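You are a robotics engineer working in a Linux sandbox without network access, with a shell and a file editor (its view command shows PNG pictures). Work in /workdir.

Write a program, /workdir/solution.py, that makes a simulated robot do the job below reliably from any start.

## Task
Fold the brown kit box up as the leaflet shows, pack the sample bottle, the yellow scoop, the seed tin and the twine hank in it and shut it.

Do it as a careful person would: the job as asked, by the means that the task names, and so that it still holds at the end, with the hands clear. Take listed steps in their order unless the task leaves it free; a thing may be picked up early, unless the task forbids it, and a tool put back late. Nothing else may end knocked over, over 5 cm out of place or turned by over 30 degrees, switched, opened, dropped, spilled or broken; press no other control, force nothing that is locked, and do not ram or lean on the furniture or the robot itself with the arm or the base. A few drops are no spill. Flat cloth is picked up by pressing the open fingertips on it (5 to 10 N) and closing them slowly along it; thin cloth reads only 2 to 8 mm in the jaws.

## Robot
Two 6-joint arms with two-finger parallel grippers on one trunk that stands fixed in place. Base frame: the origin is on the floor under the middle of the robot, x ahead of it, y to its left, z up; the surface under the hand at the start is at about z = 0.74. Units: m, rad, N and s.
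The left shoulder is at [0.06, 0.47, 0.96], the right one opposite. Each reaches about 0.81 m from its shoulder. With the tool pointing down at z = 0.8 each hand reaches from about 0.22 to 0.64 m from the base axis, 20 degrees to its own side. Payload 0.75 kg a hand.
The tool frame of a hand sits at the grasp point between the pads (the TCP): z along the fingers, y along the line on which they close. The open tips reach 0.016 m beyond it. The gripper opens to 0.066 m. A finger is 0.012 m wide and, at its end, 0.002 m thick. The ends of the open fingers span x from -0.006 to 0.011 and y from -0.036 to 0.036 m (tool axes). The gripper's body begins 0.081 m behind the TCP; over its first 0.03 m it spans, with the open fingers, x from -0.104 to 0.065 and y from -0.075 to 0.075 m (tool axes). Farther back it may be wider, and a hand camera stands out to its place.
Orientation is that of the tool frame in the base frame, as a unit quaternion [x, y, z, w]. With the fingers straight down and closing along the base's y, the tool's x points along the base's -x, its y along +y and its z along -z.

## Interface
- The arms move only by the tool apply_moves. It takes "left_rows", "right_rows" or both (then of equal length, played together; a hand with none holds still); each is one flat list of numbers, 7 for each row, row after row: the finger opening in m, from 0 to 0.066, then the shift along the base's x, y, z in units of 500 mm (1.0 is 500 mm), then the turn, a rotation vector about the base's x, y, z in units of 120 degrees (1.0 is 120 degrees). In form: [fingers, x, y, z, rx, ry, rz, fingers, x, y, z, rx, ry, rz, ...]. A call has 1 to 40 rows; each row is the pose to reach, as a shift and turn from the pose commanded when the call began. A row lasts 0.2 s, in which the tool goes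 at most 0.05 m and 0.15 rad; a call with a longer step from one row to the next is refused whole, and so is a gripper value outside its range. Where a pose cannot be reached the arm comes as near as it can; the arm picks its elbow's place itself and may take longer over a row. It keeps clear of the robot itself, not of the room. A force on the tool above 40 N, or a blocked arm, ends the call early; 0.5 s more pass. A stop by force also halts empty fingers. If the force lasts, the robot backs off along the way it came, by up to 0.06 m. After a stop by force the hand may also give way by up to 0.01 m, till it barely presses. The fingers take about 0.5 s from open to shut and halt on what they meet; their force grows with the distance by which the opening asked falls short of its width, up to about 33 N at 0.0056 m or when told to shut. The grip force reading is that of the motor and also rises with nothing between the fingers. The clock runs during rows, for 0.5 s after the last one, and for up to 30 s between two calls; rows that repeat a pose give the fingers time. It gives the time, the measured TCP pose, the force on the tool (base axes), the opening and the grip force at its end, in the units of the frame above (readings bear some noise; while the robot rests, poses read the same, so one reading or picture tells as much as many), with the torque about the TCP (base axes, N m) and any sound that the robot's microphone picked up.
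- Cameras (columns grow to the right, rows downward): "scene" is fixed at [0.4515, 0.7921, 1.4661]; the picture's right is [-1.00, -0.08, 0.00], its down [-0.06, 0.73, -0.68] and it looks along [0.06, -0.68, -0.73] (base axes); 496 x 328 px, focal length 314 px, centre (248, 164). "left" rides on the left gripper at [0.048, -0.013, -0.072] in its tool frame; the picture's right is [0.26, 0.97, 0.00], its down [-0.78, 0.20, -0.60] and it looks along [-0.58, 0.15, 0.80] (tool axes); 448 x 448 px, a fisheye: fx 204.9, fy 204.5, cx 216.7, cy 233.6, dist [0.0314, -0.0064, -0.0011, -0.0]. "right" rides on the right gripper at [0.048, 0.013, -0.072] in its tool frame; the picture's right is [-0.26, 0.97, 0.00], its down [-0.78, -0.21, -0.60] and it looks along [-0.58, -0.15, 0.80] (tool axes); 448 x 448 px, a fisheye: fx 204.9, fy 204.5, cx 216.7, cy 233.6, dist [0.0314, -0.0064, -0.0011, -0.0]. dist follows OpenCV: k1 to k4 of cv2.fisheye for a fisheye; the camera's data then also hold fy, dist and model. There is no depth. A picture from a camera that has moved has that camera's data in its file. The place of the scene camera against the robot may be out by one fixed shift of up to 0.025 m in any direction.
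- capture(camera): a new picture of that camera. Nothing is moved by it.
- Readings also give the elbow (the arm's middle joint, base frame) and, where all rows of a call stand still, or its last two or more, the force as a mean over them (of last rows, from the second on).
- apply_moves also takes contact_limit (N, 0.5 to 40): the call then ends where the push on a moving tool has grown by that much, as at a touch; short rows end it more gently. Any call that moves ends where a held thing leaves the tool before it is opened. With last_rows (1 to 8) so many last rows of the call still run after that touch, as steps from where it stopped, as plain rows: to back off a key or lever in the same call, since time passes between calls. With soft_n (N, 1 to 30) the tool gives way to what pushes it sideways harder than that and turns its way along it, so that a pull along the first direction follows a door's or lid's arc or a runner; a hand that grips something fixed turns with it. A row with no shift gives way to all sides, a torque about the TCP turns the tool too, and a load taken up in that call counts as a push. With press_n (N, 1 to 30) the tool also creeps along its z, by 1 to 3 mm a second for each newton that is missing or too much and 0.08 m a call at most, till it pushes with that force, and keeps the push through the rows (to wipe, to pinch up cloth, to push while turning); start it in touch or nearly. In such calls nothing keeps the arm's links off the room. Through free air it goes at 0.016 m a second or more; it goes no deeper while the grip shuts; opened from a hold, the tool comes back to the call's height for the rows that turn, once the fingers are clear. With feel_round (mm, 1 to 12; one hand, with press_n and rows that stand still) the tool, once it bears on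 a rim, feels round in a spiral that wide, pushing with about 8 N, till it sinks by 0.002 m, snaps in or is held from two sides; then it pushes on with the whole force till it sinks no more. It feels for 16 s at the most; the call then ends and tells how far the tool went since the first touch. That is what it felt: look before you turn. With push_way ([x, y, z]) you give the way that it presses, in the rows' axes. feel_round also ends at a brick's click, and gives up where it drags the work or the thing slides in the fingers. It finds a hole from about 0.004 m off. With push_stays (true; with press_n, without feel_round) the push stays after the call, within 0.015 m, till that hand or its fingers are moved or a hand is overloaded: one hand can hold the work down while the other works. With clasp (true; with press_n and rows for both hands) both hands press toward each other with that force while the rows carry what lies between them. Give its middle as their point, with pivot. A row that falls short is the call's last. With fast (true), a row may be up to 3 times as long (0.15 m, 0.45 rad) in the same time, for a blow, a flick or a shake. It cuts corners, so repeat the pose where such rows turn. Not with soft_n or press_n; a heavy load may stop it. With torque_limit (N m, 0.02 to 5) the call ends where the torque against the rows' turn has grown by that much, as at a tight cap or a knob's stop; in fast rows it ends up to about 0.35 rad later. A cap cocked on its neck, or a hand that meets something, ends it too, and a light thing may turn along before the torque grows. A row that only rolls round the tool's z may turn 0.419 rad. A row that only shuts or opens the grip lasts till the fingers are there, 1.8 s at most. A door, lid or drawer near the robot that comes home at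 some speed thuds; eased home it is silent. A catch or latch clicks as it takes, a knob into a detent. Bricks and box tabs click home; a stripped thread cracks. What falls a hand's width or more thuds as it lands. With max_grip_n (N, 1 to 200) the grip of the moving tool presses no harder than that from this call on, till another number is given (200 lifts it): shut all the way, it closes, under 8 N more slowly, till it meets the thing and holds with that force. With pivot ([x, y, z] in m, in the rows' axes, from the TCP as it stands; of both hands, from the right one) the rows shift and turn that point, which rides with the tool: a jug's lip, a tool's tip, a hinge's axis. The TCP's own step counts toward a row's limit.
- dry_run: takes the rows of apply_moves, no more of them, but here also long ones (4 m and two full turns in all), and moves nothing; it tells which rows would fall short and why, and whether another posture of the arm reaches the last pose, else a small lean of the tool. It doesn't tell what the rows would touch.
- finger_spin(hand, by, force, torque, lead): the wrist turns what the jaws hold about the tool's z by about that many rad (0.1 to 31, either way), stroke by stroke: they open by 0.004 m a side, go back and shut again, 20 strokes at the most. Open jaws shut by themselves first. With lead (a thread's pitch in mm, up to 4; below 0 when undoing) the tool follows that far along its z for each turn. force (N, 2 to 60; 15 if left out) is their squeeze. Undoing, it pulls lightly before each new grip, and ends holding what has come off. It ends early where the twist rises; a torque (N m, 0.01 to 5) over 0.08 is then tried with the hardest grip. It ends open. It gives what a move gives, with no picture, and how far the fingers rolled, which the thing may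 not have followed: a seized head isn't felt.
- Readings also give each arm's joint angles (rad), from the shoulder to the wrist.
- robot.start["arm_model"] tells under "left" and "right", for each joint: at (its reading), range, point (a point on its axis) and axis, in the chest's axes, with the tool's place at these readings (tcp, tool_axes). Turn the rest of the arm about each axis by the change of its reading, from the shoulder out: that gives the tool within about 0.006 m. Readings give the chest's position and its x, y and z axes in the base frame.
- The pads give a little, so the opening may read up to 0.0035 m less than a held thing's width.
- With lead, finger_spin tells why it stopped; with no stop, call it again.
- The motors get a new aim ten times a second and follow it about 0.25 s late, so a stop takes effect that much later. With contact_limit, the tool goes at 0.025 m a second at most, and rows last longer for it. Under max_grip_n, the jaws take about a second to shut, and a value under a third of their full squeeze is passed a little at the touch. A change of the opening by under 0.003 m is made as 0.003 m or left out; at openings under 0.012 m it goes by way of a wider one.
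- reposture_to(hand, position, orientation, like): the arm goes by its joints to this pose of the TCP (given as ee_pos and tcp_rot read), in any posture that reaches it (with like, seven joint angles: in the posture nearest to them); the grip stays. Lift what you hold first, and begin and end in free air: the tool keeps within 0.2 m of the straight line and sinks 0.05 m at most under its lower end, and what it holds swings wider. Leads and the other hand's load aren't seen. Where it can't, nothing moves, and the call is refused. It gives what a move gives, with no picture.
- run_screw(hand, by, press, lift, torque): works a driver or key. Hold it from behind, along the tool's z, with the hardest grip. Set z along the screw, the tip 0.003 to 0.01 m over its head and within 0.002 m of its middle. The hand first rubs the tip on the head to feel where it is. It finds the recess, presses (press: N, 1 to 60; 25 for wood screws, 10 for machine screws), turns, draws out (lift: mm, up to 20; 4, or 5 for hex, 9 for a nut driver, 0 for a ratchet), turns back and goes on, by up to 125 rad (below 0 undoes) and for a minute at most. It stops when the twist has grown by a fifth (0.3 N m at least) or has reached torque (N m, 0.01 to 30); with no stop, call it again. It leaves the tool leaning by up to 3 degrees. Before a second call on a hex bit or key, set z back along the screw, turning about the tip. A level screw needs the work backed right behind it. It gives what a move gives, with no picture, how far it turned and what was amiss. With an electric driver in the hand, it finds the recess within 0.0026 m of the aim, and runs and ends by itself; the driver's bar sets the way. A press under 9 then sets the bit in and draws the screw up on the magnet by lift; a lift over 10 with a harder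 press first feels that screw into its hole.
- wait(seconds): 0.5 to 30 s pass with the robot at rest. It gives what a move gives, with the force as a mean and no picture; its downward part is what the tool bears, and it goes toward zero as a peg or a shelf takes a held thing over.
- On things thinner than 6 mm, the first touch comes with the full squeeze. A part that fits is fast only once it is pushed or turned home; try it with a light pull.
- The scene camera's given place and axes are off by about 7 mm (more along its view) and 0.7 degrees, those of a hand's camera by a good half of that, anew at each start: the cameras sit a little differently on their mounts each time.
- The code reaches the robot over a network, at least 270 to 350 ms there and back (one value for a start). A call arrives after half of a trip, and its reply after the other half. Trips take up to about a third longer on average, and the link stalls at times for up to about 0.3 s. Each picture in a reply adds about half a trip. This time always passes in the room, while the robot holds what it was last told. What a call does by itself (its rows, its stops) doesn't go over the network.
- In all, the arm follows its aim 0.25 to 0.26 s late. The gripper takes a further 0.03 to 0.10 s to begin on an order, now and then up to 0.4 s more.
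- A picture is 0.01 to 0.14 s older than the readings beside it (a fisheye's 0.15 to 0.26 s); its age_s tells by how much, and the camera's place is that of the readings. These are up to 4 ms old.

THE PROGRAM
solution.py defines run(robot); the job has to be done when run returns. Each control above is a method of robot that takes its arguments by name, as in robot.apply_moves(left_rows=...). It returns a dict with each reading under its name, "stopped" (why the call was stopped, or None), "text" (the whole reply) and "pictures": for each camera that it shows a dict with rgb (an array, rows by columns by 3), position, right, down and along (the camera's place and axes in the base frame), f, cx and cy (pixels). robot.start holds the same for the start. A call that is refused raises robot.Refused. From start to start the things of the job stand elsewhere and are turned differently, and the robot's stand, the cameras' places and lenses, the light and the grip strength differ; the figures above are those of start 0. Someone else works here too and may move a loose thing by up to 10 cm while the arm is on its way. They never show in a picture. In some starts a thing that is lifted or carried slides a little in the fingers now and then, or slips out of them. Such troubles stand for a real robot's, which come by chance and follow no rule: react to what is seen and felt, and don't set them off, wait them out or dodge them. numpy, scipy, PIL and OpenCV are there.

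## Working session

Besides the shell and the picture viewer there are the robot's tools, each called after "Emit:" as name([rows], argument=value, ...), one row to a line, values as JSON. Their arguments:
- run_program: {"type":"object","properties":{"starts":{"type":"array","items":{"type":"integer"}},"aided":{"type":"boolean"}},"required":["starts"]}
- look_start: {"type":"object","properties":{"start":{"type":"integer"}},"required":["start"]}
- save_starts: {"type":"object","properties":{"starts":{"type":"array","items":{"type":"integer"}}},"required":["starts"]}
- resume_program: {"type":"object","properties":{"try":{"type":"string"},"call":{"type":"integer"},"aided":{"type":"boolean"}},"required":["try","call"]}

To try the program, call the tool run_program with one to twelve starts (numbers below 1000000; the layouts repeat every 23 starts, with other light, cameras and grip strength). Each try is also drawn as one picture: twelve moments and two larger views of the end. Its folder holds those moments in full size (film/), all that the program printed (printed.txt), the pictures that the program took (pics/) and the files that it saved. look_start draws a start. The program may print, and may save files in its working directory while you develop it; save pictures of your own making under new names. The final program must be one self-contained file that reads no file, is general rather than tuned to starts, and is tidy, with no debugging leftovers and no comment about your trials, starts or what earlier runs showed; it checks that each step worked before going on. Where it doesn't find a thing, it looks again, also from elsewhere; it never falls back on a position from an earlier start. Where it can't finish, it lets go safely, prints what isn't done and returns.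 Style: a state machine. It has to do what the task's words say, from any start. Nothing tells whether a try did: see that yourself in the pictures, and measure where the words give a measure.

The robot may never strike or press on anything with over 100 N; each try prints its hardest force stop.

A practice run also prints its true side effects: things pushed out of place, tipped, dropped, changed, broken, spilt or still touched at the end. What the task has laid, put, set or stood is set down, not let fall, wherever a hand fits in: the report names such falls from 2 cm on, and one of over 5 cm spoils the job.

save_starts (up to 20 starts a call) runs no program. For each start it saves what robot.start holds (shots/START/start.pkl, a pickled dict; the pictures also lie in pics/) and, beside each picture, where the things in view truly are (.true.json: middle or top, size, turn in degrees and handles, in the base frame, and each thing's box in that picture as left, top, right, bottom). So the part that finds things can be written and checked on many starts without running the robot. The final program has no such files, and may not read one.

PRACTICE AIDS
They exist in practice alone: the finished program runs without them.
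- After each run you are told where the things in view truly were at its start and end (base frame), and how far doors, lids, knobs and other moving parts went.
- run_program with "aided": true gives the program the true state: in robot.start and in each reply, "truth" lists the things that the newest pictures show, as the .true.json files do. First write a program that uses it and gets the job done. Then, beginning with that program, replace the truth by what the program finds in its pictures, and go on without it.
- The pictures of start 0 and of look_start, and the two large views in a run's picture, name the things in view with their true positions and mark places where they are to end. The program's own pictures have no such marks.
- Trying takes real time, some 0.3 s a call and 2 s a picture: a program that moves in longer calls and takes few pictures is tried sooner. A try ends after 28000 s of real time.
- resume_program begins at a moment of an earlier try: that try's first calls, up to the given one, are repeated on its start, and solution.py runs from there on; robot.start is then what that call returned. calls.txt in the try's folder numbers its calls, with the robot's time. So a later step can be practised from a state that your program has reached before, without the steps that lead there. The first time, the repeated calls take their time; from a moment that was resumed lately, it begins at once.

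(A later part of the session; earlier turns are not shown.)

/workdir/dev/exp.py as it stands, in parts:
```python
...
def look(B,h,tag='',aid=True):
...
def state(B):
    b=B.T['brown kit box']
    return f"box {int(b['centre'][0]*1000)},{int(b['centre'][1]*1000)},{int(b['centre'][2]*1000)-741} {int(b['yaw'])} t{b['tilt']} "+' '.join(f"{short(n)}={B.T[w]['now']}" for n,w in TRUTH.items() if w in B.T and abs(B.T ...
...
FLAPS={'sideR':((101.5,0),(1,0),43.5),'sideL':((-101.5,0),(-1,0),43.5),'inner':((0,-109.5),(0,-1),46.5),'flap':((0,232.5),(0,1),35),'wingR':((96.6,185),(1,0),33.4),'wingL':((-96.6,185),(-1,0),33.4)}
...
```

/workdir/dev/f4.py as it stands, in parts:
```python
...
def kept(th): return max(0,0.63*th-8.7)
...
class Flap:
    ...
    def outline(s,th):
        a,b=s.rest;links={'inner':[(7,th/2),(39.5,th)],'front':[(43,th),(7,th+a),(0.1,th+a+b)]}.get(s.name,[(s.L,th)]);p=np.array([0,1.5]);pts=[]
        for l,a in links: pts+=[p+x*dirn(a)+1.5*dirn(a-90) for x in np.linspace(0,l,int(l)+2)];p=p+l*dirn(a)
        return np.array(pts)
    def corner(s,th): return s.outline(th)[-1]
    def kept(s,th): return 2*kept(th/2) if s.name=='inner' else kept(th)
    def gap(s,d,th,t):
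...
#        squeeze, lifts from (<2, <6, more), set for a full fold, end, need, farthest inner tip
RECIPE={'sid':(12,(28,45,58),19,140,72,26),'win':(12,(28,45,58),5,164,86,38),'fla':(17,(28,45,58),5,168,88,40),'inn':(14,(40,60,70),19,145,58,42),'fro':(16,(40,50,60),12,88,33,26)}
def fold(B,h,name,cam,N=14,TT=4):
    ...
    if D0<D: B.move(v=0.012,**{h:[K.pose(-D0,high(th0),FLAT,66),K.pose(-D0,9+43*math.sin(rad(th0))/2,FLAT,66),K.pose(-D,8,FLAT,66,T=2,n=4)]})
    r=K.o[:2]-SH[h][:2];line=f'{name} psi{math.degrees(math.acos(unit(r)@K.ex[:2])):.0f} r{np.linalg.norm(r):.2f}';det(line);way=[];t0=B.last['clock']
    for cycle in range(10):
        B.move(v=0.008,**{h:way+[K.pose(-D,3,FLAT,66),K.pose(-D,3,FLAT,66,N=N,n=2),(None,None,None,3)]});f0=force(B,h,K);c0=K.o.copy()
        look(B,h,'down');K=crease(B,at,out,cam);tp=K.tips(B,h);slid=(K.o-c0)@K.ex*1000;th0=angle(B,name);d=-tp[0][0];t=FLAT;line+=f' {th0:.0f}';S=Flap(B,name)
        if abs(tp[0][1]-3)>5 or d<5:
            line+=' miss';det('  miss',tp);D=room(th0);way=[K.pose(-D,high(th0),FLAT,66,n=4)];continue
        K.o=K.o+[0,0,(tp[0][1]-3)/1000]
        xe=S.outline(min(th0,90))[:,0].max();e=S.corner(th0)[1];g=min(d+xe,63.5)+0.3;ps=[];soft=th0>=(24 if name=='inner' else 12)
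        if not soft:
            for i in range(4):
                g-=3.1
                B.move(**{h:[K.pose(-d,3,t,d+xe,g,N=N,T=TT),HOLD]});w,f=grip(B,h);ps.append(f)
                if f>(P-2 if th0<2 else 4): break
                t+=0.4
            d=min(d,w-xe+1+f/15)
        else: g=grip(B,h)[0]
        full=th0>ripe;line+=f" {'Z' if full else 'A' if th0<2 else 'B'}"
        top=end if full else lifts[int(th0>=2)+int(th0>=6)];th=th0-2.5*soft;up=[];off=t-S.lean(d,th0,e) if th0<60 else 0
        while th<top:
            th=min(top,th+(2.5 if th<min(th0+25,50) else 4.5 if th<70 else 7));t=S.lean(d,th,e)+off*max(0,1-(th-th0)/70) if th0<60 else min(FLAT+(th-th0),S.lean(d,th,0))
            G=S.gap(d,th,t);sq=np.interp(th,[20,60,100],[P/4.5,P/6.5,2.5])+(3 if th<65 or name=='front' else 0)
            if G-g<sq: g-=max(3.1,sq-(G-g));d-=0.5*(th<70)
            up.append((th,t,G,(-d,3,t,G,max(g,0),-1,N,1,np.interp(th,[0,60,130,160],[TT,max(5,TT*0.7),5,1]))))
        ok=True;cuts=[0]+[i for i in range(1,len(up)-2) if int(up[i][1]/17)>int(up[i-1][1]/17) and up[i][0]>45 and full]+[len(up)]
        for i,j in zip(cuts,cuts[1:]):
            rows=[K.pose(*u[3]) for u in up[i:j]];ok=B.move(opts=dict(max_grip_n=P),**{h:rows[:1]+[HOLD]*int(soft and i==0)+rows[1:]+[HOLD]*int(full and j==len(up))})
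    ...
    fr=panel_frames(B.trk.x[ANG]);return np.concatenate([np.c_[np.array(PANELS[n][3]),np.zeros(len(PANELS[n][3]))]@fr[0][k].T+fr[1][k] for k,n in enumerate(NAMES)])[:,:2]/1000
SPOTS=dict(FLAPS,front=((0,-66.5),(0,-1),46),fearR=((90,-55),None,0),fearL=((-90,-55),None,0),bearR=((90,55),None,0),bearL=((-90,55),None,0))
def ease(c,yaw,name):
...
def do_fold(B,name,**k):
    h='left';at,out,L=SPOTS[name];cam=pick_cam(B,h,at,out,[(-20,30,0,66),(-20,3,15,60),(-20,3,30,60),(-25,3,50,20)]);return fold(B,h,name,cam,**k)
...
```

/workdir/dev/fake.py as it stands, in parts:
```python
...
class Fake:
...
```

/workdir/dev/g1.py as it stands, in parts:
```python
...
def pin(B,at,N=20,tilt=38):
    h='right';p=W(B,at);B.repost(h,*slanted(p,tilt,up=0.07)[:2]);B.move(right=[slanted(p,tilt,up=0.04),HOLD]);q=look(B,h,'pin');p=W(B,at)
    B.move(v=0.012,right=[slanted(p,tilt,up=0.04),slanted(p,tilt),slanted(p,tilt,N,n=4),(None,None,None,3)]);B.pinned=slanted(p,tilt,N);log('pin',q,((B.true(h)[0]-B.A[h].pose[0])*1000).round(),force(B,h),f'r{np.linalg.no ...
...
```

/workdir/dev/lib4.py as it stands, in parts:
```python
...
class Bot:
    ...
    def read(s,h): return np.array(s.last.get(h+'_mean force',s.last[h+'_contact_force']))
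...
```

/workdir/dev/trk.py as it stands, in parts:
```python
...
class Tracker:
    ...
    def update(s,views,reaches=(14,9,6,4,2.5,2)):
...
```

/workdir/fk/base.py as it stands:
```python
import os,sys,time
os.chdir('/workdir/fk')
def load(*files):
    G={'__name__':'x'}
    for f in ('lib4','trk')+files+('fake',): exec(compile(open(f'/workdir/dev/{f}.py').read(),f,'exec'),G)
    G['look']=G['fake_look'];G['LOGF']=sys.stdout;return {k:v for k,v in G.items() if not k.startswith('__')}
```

View /workdir/v/a.png

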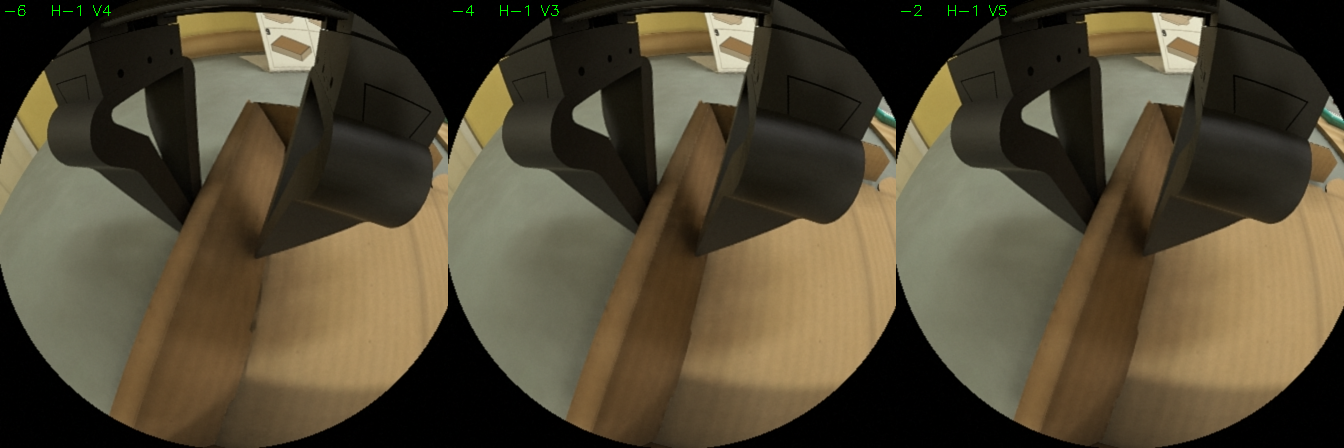

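```bash
cd /workdir
python - <<'EOF'
s=open('dev/f4.py').read()
s=s.replace("links={'inner':[(7,th/2),(39.5,th)],","links={").replace("return 2*kept(th/2) if s.name=='inner' else kept(th)","return kept(th)")
s=s.replace("SPOTS=dict(FLAPS,","SPOTS=dict(FLAPS,inner=((0,-116.5),(0,-1),39.5),").replace("'inn':(14,(40,60,70),19,145,58,42)","'inn':(14,(38,52,66),34,142,58,3.5)")
s=s.replace("lifts[int(th0>=2)+int(th0>=6)];","lifts[int(th0>=2)+int(th0>=6)] if name!='inner' else min(th0+48,40+th0*2);").replace("or d<5:","or d<(5 if name!='inner' else -3):").replace("soft=th0>=(24 if name=='inner' else 12)","soft=th0>=12")
open('dev/f4.py','w').write(s)
EOF
cat > fk/t6.py <<'EOF'
from base import *
globals().update(load('exp','f4','g1','g3','g4','g5'));G=do_fold.__globals__;G['DETF']=sys.stdout;G['LOGF']=open(os.devnull,'w')
R=Fake(c=(0.44,0.343),yaw=156,sets={'side':83,'side+':4,'fear':85,'bear':-20},k=dict(inner=float(sys.argv[1])));B=Bot(R);B.said={};look(B,'left');pin(B,(0,250,3),N=13);do_fold(B,'inner',TT=9,N=13);B.said={};print(state(B))
EOF
cd fk; (python t6.py 1.0 >a.txt & python t6.py 1.2 > b.txt; wait); grep -v seg a.txt b.txt -h
```

```text
pin (200, 0.9) [-0. -0. -0.] 12:-0,-1,13 r0.65
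inner psi69 r0.43
  0.0 I[-4.2, 2.9] s0 11:0,-1,13 [1.1, 9.4, 15.1] -> 40.0 3 [0, 85, 85] (29.7, 0.0) 17:5,-0,12 [2.1, 5.6] 36 
  3.4 I[-2.8, 2.9] s0 11:1,-1,13 [1.0, 9.6] -> 46.8 42 [8, 85, 85] (36.6, 10.9) 20:7,3,15 [0.1, 4.2] 39 
  14.0 I[-3.7, 2.9] s0 11:0,-1,13 [] -> 62.0 61 [10, 85, 85] (34.7, 6.0) 20:8,4,14 [-1.1, 4.9] 42 
  23.5 I[-2.7, 2.9] s0 11:1,-1,13 [] -> 71.5 75 [10, 85, 85] (31.4, 5.1) 22:6,5,15 [-0.5, 5.1] 42 
  32.0 I[-2.8, 2.9] s0 11:1,-1,13 [] -> 80.0 85 [10, 85, 85] (28.8, 4.4) 21:6,6,15 [-1.0, 4.7] 41 
  38.0 I[-3.3, 2.9] s0 11:1,-1,13 [] -> 142 137 [10, 85, 85] (2.8, 12.3) 17:4,-2,16 [-2.7, 4.2] 50 
inner psi69 r0.43 0 A>3! 3 B>42 14 B>61 24 B>75 32 B>85 38 Z>137 = 73 in 73s
box 438,340,1 156 t1 top=1.0 inn=71.6 bac=-1.3 fla=1.0 siR=83.1 feR=85.0 beR=-20.0 siL=54.6 feL=85.0 beL=-13.0
pin (200, 0.9) [-0. -0. -0.] 12:-0,-1,13 r0.65
inner psi69 r0.43
  0.0 I[-4.2, 2.9] s0 11:0,-1,13 [1.1, 9.3, 15.0] -> 40.0 0 [0, 85, 85] (29.7, 0.0) 17:5,0,12 [2.0, 5.6] 36 
  0.1 I[-3.4, 2.9] s0 11:1,-1,13 [0.4, 8.9, 13.6] -> 40.2 0 [0, 85, 85] (29.1, 0.0) 17:5,1,13 [3.0, 5.6] 37 
  0.1 I[-2.7, 2.9] s0 11:1,-2,13 [1.4, 10.1, 13.5] -> 40.2 0 [0, 85, 85] (28.6, 0.0) 18:4,3,13 [2.9, 5.6] 38 
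  0.0 I[-3.0, 2.9] s0 11:1,-1,13 [0.9, 9.3, 13.5] -> 40.0 0 [0, 85, 85] (28.8, 0.0) 18:4,2,13 [3.1, 5.6] 37 
  0.1 I[-2.7, 2.9] s0 11:1,-1,13 [1.4, 10.1, 13.5] -> 40.2 0 [0, 85, 85] (28.6, 0.0) 18:4,3,13 [3.0, 5.6] 38 
  0.0 I[-3.1, 2.9] s0 11:1,-1,13 [0.7, 9.1, 13.3] -> 40.0 0 [0, 85, 85] (28.9, 0.0) 18:4,2,13 [3.1, 5.6] 37 
  0.0 I[-2.7, 2.9] s0 11:1,-1,13 [1.4, 10.1, 13.6] -> 40.0 0 [0, 85, 85] (28.6, 0.0) 18:4,3,13 [3.0, 5.6] 37 
  0.0 I[-3.1, 2.9] s0 11:1,-1,13 [0.7, 9.1, 13.4] -> 40.0 0 [0, 85, 85] (28.9, 0.0) 18:4,2,13 [3.0, 5.6] 37 
  0.0 I[-2.8, 2.9] s0 11:1,-1,13 [1.2, 9.8, 13.7] -> 40.0 0 [0, 85, 85] (28.7, 0.0) 18:4,3,13 [2.9, 5.6] 37 
  0.0 I[-3.0, 2.9] s0 11:1,-1,13 [0.8, 9.2, 13.6] -> 40.0 0 [0, 85, 85] (28.8, 0.0) 18:4,2,13 [3.1, 5.6] 37 
inner psi69 r0.43 0 A>0! 0 A>0! 0 A>0! 0 A>0! 0 A>0! 0 A>0! 0 A>0! 0 A>0! 0 A>0! 0 A>0! = 0 in 130s
box 437,337,0 155 t0 siR=83.0 feR=85.0 beR=-20.0 siL=82.2 feL=85.0 beL=-20.0
```

```bash
cd /workdir; wc -l dev/*.py fk/*.py
```

```text
    11 dev/e1.py
    20 dev/e2.py
    22 dev/e3.py
    27 dev/e4.py
    18 dev/e5.py
    18 dev/e6.py
    26 dev/e7.py
    19 dev/e8.py
     9 dev/e9.py
   136 dev/exp.py
    51 dev/f1.py
    20 dev/f2.py
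   111 dev/f3.py
   142 dev/f4.py
   132 dev/fake.py
    38 dev/fing.py
    20 dev/fit1.py
    12 dev/fit2.py
    11 dev/fit3.py
     8 dev/fit4.py
    39 dev/g1.py
     9 dev/g2.py
    28 dev/g3.py
    21 dev/g4.py
    37 dev/g5.py
    19 dev/id1.py
    87 dev/lib0.py
   170 dev/lib1.py
   262 dev/lib2.py
   187 dev/lib3.py
   206 dev/lib4.py
     5 dev/pc.py
    10 dev/t1.py
   132 dev/trk.py
    14 dev/vis0.py
     6 fk/base.py
    25 fk/ro.py
    23 fk/ro2.py
     5 fk/t1.py
     4 fk/t2.py
     3 fk/t3.py
     3 fk/t4.py
     3 fk/t5.py
     3 fk/t6.py
  2152 total
```

```bash
cd /workdir; cat dev/f4.py
```

```text
FLAT=-2.3;DWELL=0
def kept(th): return max(0,0.63*th-8.7)
def dirn(a): return np.array([math.cos(rad(a)),math.sin(rad(a))])
class Flap:
    """A panel seen along its crease: u outward, z up, in mm."""
    def __init__(s,B,name):
        s.name=name;s.at,s.out,s.L=SPOTS[name];s.rest=(B.trk.angle('top'),B.trk.angle('inner'))
    def outline(s,th):
        a,b=s.rest;links={'front':[(43,th),(7,th+a),(0.1,th+a+b)]}.get(s.name,[(s.L,th)]);p=np.array([0,1.5]);pts=[]
        for l,a in links: pts+=[p+x*dirn(a)+1.5*dirn(a-90) for x in np.linspace(0,l,int(l)+2)];p=p+l*dirn(a)
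        return np.array(pts)
    def corner(s,th): return s.outline(th)[-1]
    def kept(s,th): return kept(th)
    def gap(s,d,th,t):
        r=s.outline(th)-[-d,3];u=r@dirn(t);up=r@dirn(t+90)>-0.3;up[-1]=True
        return u[up].max()
    def lean(s,d,th,e):
        r=s.outline(min(th,110))-[-d,3];x,z=r[-1];a,b=s.outline(th)[-10]-[-d,3]
        t=math.degrees(math.atan2(z,x)-math.asin(min(e/math.hypot(x,z),1)))+max(0,th-110)*0.6
        return min(t,50,max(12,math.degrees(math.atan2(b,a))) if th>100 else 50)
def settle(B,h):
    if np.linalg.norm(B.true(h)[0]-B.A[h].pose[0])>0.011: log('  ! off');p,R=B.A[h].pose;B.resync(h);B.move(**{h:[(p,R),HOLD]})
#        squeeze, lifts from (<2, <6, more), set for a full fold, end, need, farthest inner tip
RECIPE={'sid':(12,(28,45,58),19,140,72,26),'win':(12,(28,45,58),5,164,86,38),'fla':(17,(28,45,58),5,168,88,40),'inn':(14,(38,52,66),34,142,58,3.5),'fro':(16,(40,50,60),12,88,33,26)}
def fold(B,h,name,cam,N=14,TT=4):
    S=Flap(B,name);at,out=S.at,S.out;K=crease(B,at,out,cam);th0=angle(B,name);P,lifts,ripe,end,need,far=RECIPE[name[:3]]
    room=lambda th:min(63.3-S.outline(min(th,90))[:,0].max(),far);high=lambda th:(62 if name=='front' else 0)+max(25,S.corner(th)[1]+12)
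    D=room(th0);D0=min(D,60-max(chain(th0,*S.rest,39.5)[0],0)) if name=='front' else D;travel(B,h,*K.pose(-D0,high(th0),FLAT,66)[:3]);look(B,h,'hover');K=crease(B,at,out,cam)
    if D0<D: B.move(v=0.012,**{h:[K.pose(-D0,high(th0),FLAT,66),K.pose(-D0,9+43*math.sin(rad(th0))/2,FLAT,66),K.pose(-D,8,FLAT,66,T=2,n=4)]})
    r=K.o[:2]-SH[h][:2];line=f'{name} psi{math.degrees(math.acos(unit(r)@K.ex[:2])):.0f} r{np.linalg.norm(r):.2f}';det(line);way=[];t0=B.last['clock']
    for cycle in range(10):
        B.move(v=0.008,**{h:way+[K.pose(-D,3,FLAT,66),K.pose(-D,3,FLAT,66,N=N,n=2),(None,None,None,3)]});f0=force(B,h,K);c0=K.o.copy()
        look(B,h,'down');K=crease(B,at,out,cam);tp=K.tips(B,h);slid=(K.o-c0)@K.ex*1000;th0=angle(B,name);d=-tp[0][0];t=FLAT;line+=f' {th0:.0f}';S=Flap(B,name)
        if abs(tp[0][1]-3)>5 or d<(5 if name!='inner' else -3):
            line+=' miss';det('  miss',tp);D=room(th0);way=[K.pose(-D,high(th0),FLAT,66,n=4)];continue
        K.o=K.o+[0,0,(tp[0][1]-3)/1000]
        xe=S.outline(min(th0,90))[:,0].max();e=S.corner(th0)[1];g=min(d+xe,63.5)+0.3;ps=[];soft=th0>=12
        if not soft:
            for i in range(4):
                g-=3.1
                B.move(**{h:[K.pose(-d,3,t,d+xe,g,N=N,T=TT),HOLD]});w,f=grip(B,h);ps.append(f)
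                if f>(P-2 if th0<2 else 4): break
                t+=0.4
            d=min(d,w-xe+1+f/15)
        else: g=grip(B,h)[0]
        full=th0>ripe;line+=f" {'Z' if full else 'A' if th0<2 else 'B'}"
        top=end if full else lifts[int(th0>=2)+int(th0>=6)] if name!='inner' else min(th0+48,40+th0*2);th=th0-2.5*soft;up=[];off=t-S.lean(d,th0,e) if th0<60 else 0
        while th<top:
            th=min(top,th+(2.5 if th<min(th0+25,50) else 4.5 if th<70 else 7));t=S.lean(d,th,e)+off*max(0,1-(th-th0)/70) if th0<60 else min(FLAT+(th-th0),S.lean(d,th,0))
            G=S.gap(d,th,t);sq=np.interp(th,[20,60,100],[P/4.5,P/6.5,2.5])+(3 if th<65 or name=='front' else 0)
            if G-g<sq: g-=max(3.1,sq-(G-g));d-=0.5*(th<70)
            up.append((th,t,G,(-d,3,t,G,max(g,0),-1,N,1,np.interp(th,[0,60,130,160],[TT,max(5,TT*0.7),5,1]))))
        ok=True;cuts=[0]+[i for i in range(1,len(up)-2) if int(up[i][1]/17)>int(up[i-1][1]/17) and up[i][0]>45 and full]+[len(up)]
        for i,j in zip(cuts,cuts[1:]):
            rows=[K.pose(*u[3]) for u in up[i:j]];ok=B.move(opts=dict(max_grip_n=P),**{h:rows[:1]+[HOLD]*int(soft and i==0)+rows[1:]+[HOLD]*int(full and j==len(up))})
            if not ok: break
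            e=B.true(h)[0]+B.true(h)[1]@[0.0047,0,0.016]-B.A[h].pose[0]-B.A[h].pose[1]@[0.0047,0,0.016];K.o=K.o+np.clip(e,-0.004,0.004)*0.8;det('     seg',round(up[j-1][0]),(np.array([e@K.ex,e@K.xt,e[2]])*1000).round(1),force(B,h,K),grip(B,h))
        DWELL and B.r.wait(seconds=DWELL);B.cap(h,name);a=(round(angle(B,name)),[round(angle(B,k)) for k in ('top','fearR','fearL')]*(name in('inner','front')),grip(B,h),force(B,h,K),K.tips(B,h)[0],round(K.tilt(B,h)));way=[];low=S.kept(top)
        line+=f'>{a[0]:.0f}'+'!'*int(a[0]<top-12)
        if ok:
            for th,t,G,_ in up[-2::-1]:
                if th<low-2: break
                if th<70 and len(way)%2==0 and th>low+8: way.append(None);continue
                if G-g>np.interp(th-low,[0,15],[4.5,5.5]): g+=max(3.1,G-g-3)
                way.append(K.pose(-d,3,t,G,g,N=N*0.65,T=min(2,(th-low)/4)))
            way=[w for w in way if w]
        else: t=K.tilt(B,h);G=grip(B,h)[0]
        way+=[K.pose(-d,3,t,G,min(66,G+5),N=N/3,n=2)]
        det(f'  {th0:.1f} I{tp[0]} s{slid:.0f} {f0}',ps,'->',top,*a,'' if ok else 'STOP')
        if full:
            G=min(66,d+max(0,S.outline(low)[:,0].max())+12);t=max(low-90,FLAT)
            B.move(opts=dict(max_grip_n=200),**{h:way+[K.pose(-d,6,t,G,n=2),K.pose(-d,max(62,S.corner(low)[1]+15+35*(name=='front')),0,G),HOLD]});look(B,h,'free');th0=angle(B,name);way=[];K=crease(B,at,out,cam);D=room(th0)
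            if th0>=need: break
            way=[K.pose(-D,max(58,high(th0)),FLAT,66,n=3)]
        else:
            B.move(opts=dict(max_grip_n=200),**{h:way+[K.pose(-d,6,max(FLAT,t-6),66,n=2),K.pose(-d,8,FLAT,66,n=2),HOLD]});settle(B,h);look(B,h,'up');K=crease(B,at,out,cam);th0=angle(B,name);D=room(th0);way=[K.pose(-D,8,FLAT,66,n=2)]
    else: B.move(**{h:way+[K.pose(-D,62,0,66)]})
    log(line,f'= {th0:.0f} in {B.last["clock"]-t0:.0f}s');return th0>=need
def hull(B):
    fr=panel_frames(B.trk.x[ANG]);return np.concatenate([np.c_[np.array(PANELS[n][3]),np.zeros(len(PANELS[n][3]))]@fr[0][k].T+fr[1][k] for k,n in enumerate(NAMES)])[:,:2]/1000
SPOTS=dict(FLAPS,inner=((0,-116.5),(0,-1),39.5),front=((0,-66.5),(0,-1),46),fearR=((90,-55),None,0),fearL=((-90,-55),None,0),bearR=((90,55),None,0),bearL=((-90,55),None,0))
def ease(c,yaw,name):
    """How well the left arm works at this panel, for boxes at c turned by yaw: under 0 it cannot."""
    at,out,L=SPOTS[name];z=np.exp(1j*np.radians(yaw));p=c+z*complex(*at)/1000;u=p-complex(*SH['left'][:2]);r=abs(u)
    m=[(r-0.30)/0.09,(0.56-r)/0.07,(p.real-0.31)/0.02,(0.545-p.imag)/0.02]
    if out:
        ex=z*complex(*out);psi=np.degrees(abs(np.angle(ex/u)));e=p+ex*(L+4)/1000;w=p-ex*0.17
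        m+=[(psi-36)/25,(e.real-0.305)/0.015,(0.545-e.imag)/0.015,(0.575-abs(w-complex(*SH['left'][:2])))/0.06,(w.real-0.27)/0.03,(abs(w-complex(*SH['left'][:2]))-0.24)/0.05,(0.66-w.real)/0.03,0.3+(165-psi)/45]
        if name=='front': m+=[(125-psi)/25]
    return np.minimum(np.min(m,0),1)
def arrange(B,names,turn=True):
    c,Rb=B.frame();c0=complex(*c[:2]);y0=B.trk.x[5]
    if min(ease(c0,y0,n) for n in names[:1+(names[0]=='inner')])>(0.45 if turn else 0.15): return
    X,Y,A=np.meshgrid(np.arange(0.33,0.56,0.01),np.arange(0.16,0.52,0.01),y0+(np.arange(-175,176,5.) if turn else np.zeros(1)),indexing='ij');C=(X+1j*Y).ravel();A=A.ravel()
    H=hull(B);P=C[:,None]+np.exp(1j*np.radians(A))[:,None]*(H[:,0]+1j*H[:,1]);now=c0+np.exp(1j*rad(y0))*(H[:,0]+1j*H[:,1])
    ok=(P.imag.min(1)>min(0.14,now.imag.min() if not turn else 1))&(P.real.max(1)<0.665)&(P.real.min(1)>0.2);score=0;run=np.ones(len(C),bool)
    for i,n in enumerate(names):
        e=ease(C,A,n);run&=e>(0.55 if i else 0.1);score=score+run*((0.3+e)*(2 if i==0 else 0.6))
    score=np.where(ok,score-abs(A-y0)/300-abs(C-c0)*2,-9)
    for k in np.argsort(-score)[:600:3]:
        plan=carry_plan(B,C[k],A[k]) if turn else 1
        if plan: break
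    det('arrange',names[0],np.round(C[k],2),round(A[k]),[round(float(ease(C[k],A[k],n)),1) for n in names])
    if turn: carry(B,*plan)
    else: drag(B,'left',(0,0),(C[k].real,C[k].imag))
def carry_plan(B,to,yaw,h='left'):
    c,Rb=B.frame();c0=complex(*c[:2]);y0=B.trk.x[5];best=None;n=max(2,int(abs(yaw-y0)/12),int(abs(to-c0)/0.03));H=hull(B);H=H[:,0]+1j*H[:,1];path=[]
    for f in np.linspace(0,1,n+1):
        a=y0+(yaw-y0)*f;z=np.exp(1j*rad(a));mid=(c0+np.exp(1j*rad(y0))*0.05j)*(1-f)+(to+np.exp(1j*rad(yaw))*0.05j)*f;p=mid-z*0.05j;P=p+z*H
        if 0<f<1: p+=1j*max(0,min(0.14,(c0+np.exp(1j*rad(y0))*H).imag.min())-P.imag.min())-max(0,P.real.max()-0.665)
        path.append((np.array([p.real,p.imag,0.74]),Rz(rad(a))))
    for name in ('sideR','sideL'):
        th=angle(B,name);at,out,L=FLAPS[name];at=(at[0],25)
        if th<60: continue
        for s in (1,-1):
            pose=lambda fr,a,g,up=0,at=at,out=out,s=s,th=th:Crease(*fr,at,out,(0,s)).pose(a*math.cos(rad(th)),1.5+a*math.sin(rad(th))+up,(th-90)*0.7,g,side=0)[:3]
            qs=[ik(h,*pose(path[0],62,0)[:2])]+[ik(h,*pose(fr,20,0)[:2]) for fr in path]+[ik(h,*pose(path[-1],62,0)[:2])]
            if any(q is None for q in qs): continue
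            qs=np.unwrap(qs,axis=0);cost=abs(qs[:,5]).max()+0.3*abs(qs[0]-B.A[h].q).max()
            if (qs>HI-.1).any() or (qs<LO+.1).any() or qs[:,4].min()<0.32 or min(pose(fr,20,0)[0][0] for fr in path)<0.28: continue
            if best is None or cost<best[0]: best=(cost,pose)
    return best and (best[1],path)
def carry(B,pose,path,h='left'):
    travel(B,h,*pose(B.frame(),58,36));look(B,h,'carry');fr=B.frame()
    B.move(v=0.012,**{h:[pose(fr,20,36),pose(fr,20,0)+(3,),HOLD]});w=grip(B,h)
    B.move(v=0.02,w=0.1,**{h:[pose(fr,20,0,4)]+[pose(f,20,0,4) for f in path[1:]]+[pose(path[-1],20,0,1)+(3,),pose(path[-1],20,36,1)+(3,),pose(path[-1],60,36),HOLD]});look(B,h,'carried')
    det('  carried',w,state(B),f't={B.last["clock"]:.0f}')
def do_fold(B,name,**k):
    h='left';at,out,L=SPOTS[name];cam=pick_cam(B,h,at,out,[(-20,30,0,66),(-20,3,15,60),(-20,3,30,60),(-25,3,50,20)]);return fold(B,h,name,cam,**k)
def ear(B,name,N=15,h='left'):
    sx,sy=np.sign(SPOTS[name][0]);P=np.array([12,33.]);loc=lambda q,z:(sx*(101.5-q[0]),sy*(63.3-q[1]),z)
    path=[(-36,-8),(-24,-19),(-9,-24),(6,-23),(20,-14),(28,-2),(29,8),(28.5,14)];best=None
    for sign in (1,-1):
        qs=[ik(h,*two(B,loc(P,3),loc(q,6),sign)[:2]) for q in path]
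        if any(q is None for q in qs): continue
        cost=max(abs(q[5]) for q in qs)+10*max(abs(a-b).max()>2 for a,b in zip(qs,qs[1:]))
        if best is None or cost<best[0]: best=(cost,sign)
    sign=best[1];pose=lambda q,z,up=0,**k:two(B,loc(P,3+up),loc(q,z+up),sign,**k);t0=B.last['clock']
    travel(B,h,*pose(path[0],7,52)[:3]);look(B,h,'ear');y0=B.trk.x[5];zs=[3+np.linalg.norm(P-q)*0.07 for q in path]
    B.move(v=0.012,**{h:[pose(path[0],7,52),pose(path[0],7),pose(path[0],7,N=N,n=2)]+[pose(q,z,N=N,n=2) for q,z in zip(path[1:],zs[1:])]+[HOLD]});B.cap(h,name);a=angle(B,name),grip(B,h),force(B,h)
    B.move(**{h:[pose(path[k],zs[k],N=N,n=2) for k in (6,5)]+[pose(path[4],zs[4],N=N,n=2),pose((12,-24),7,N=4,n=2),pose((12,-24),7,3,n=2),pose((12,-24),7,60),HOLD]});look(B,h,'free')
    log(name,*a,'=',angle(B,name),f'turned {B.trk.x[5]-y0:.0f} in {B.last["clock"]-t0:.0f}s')
```

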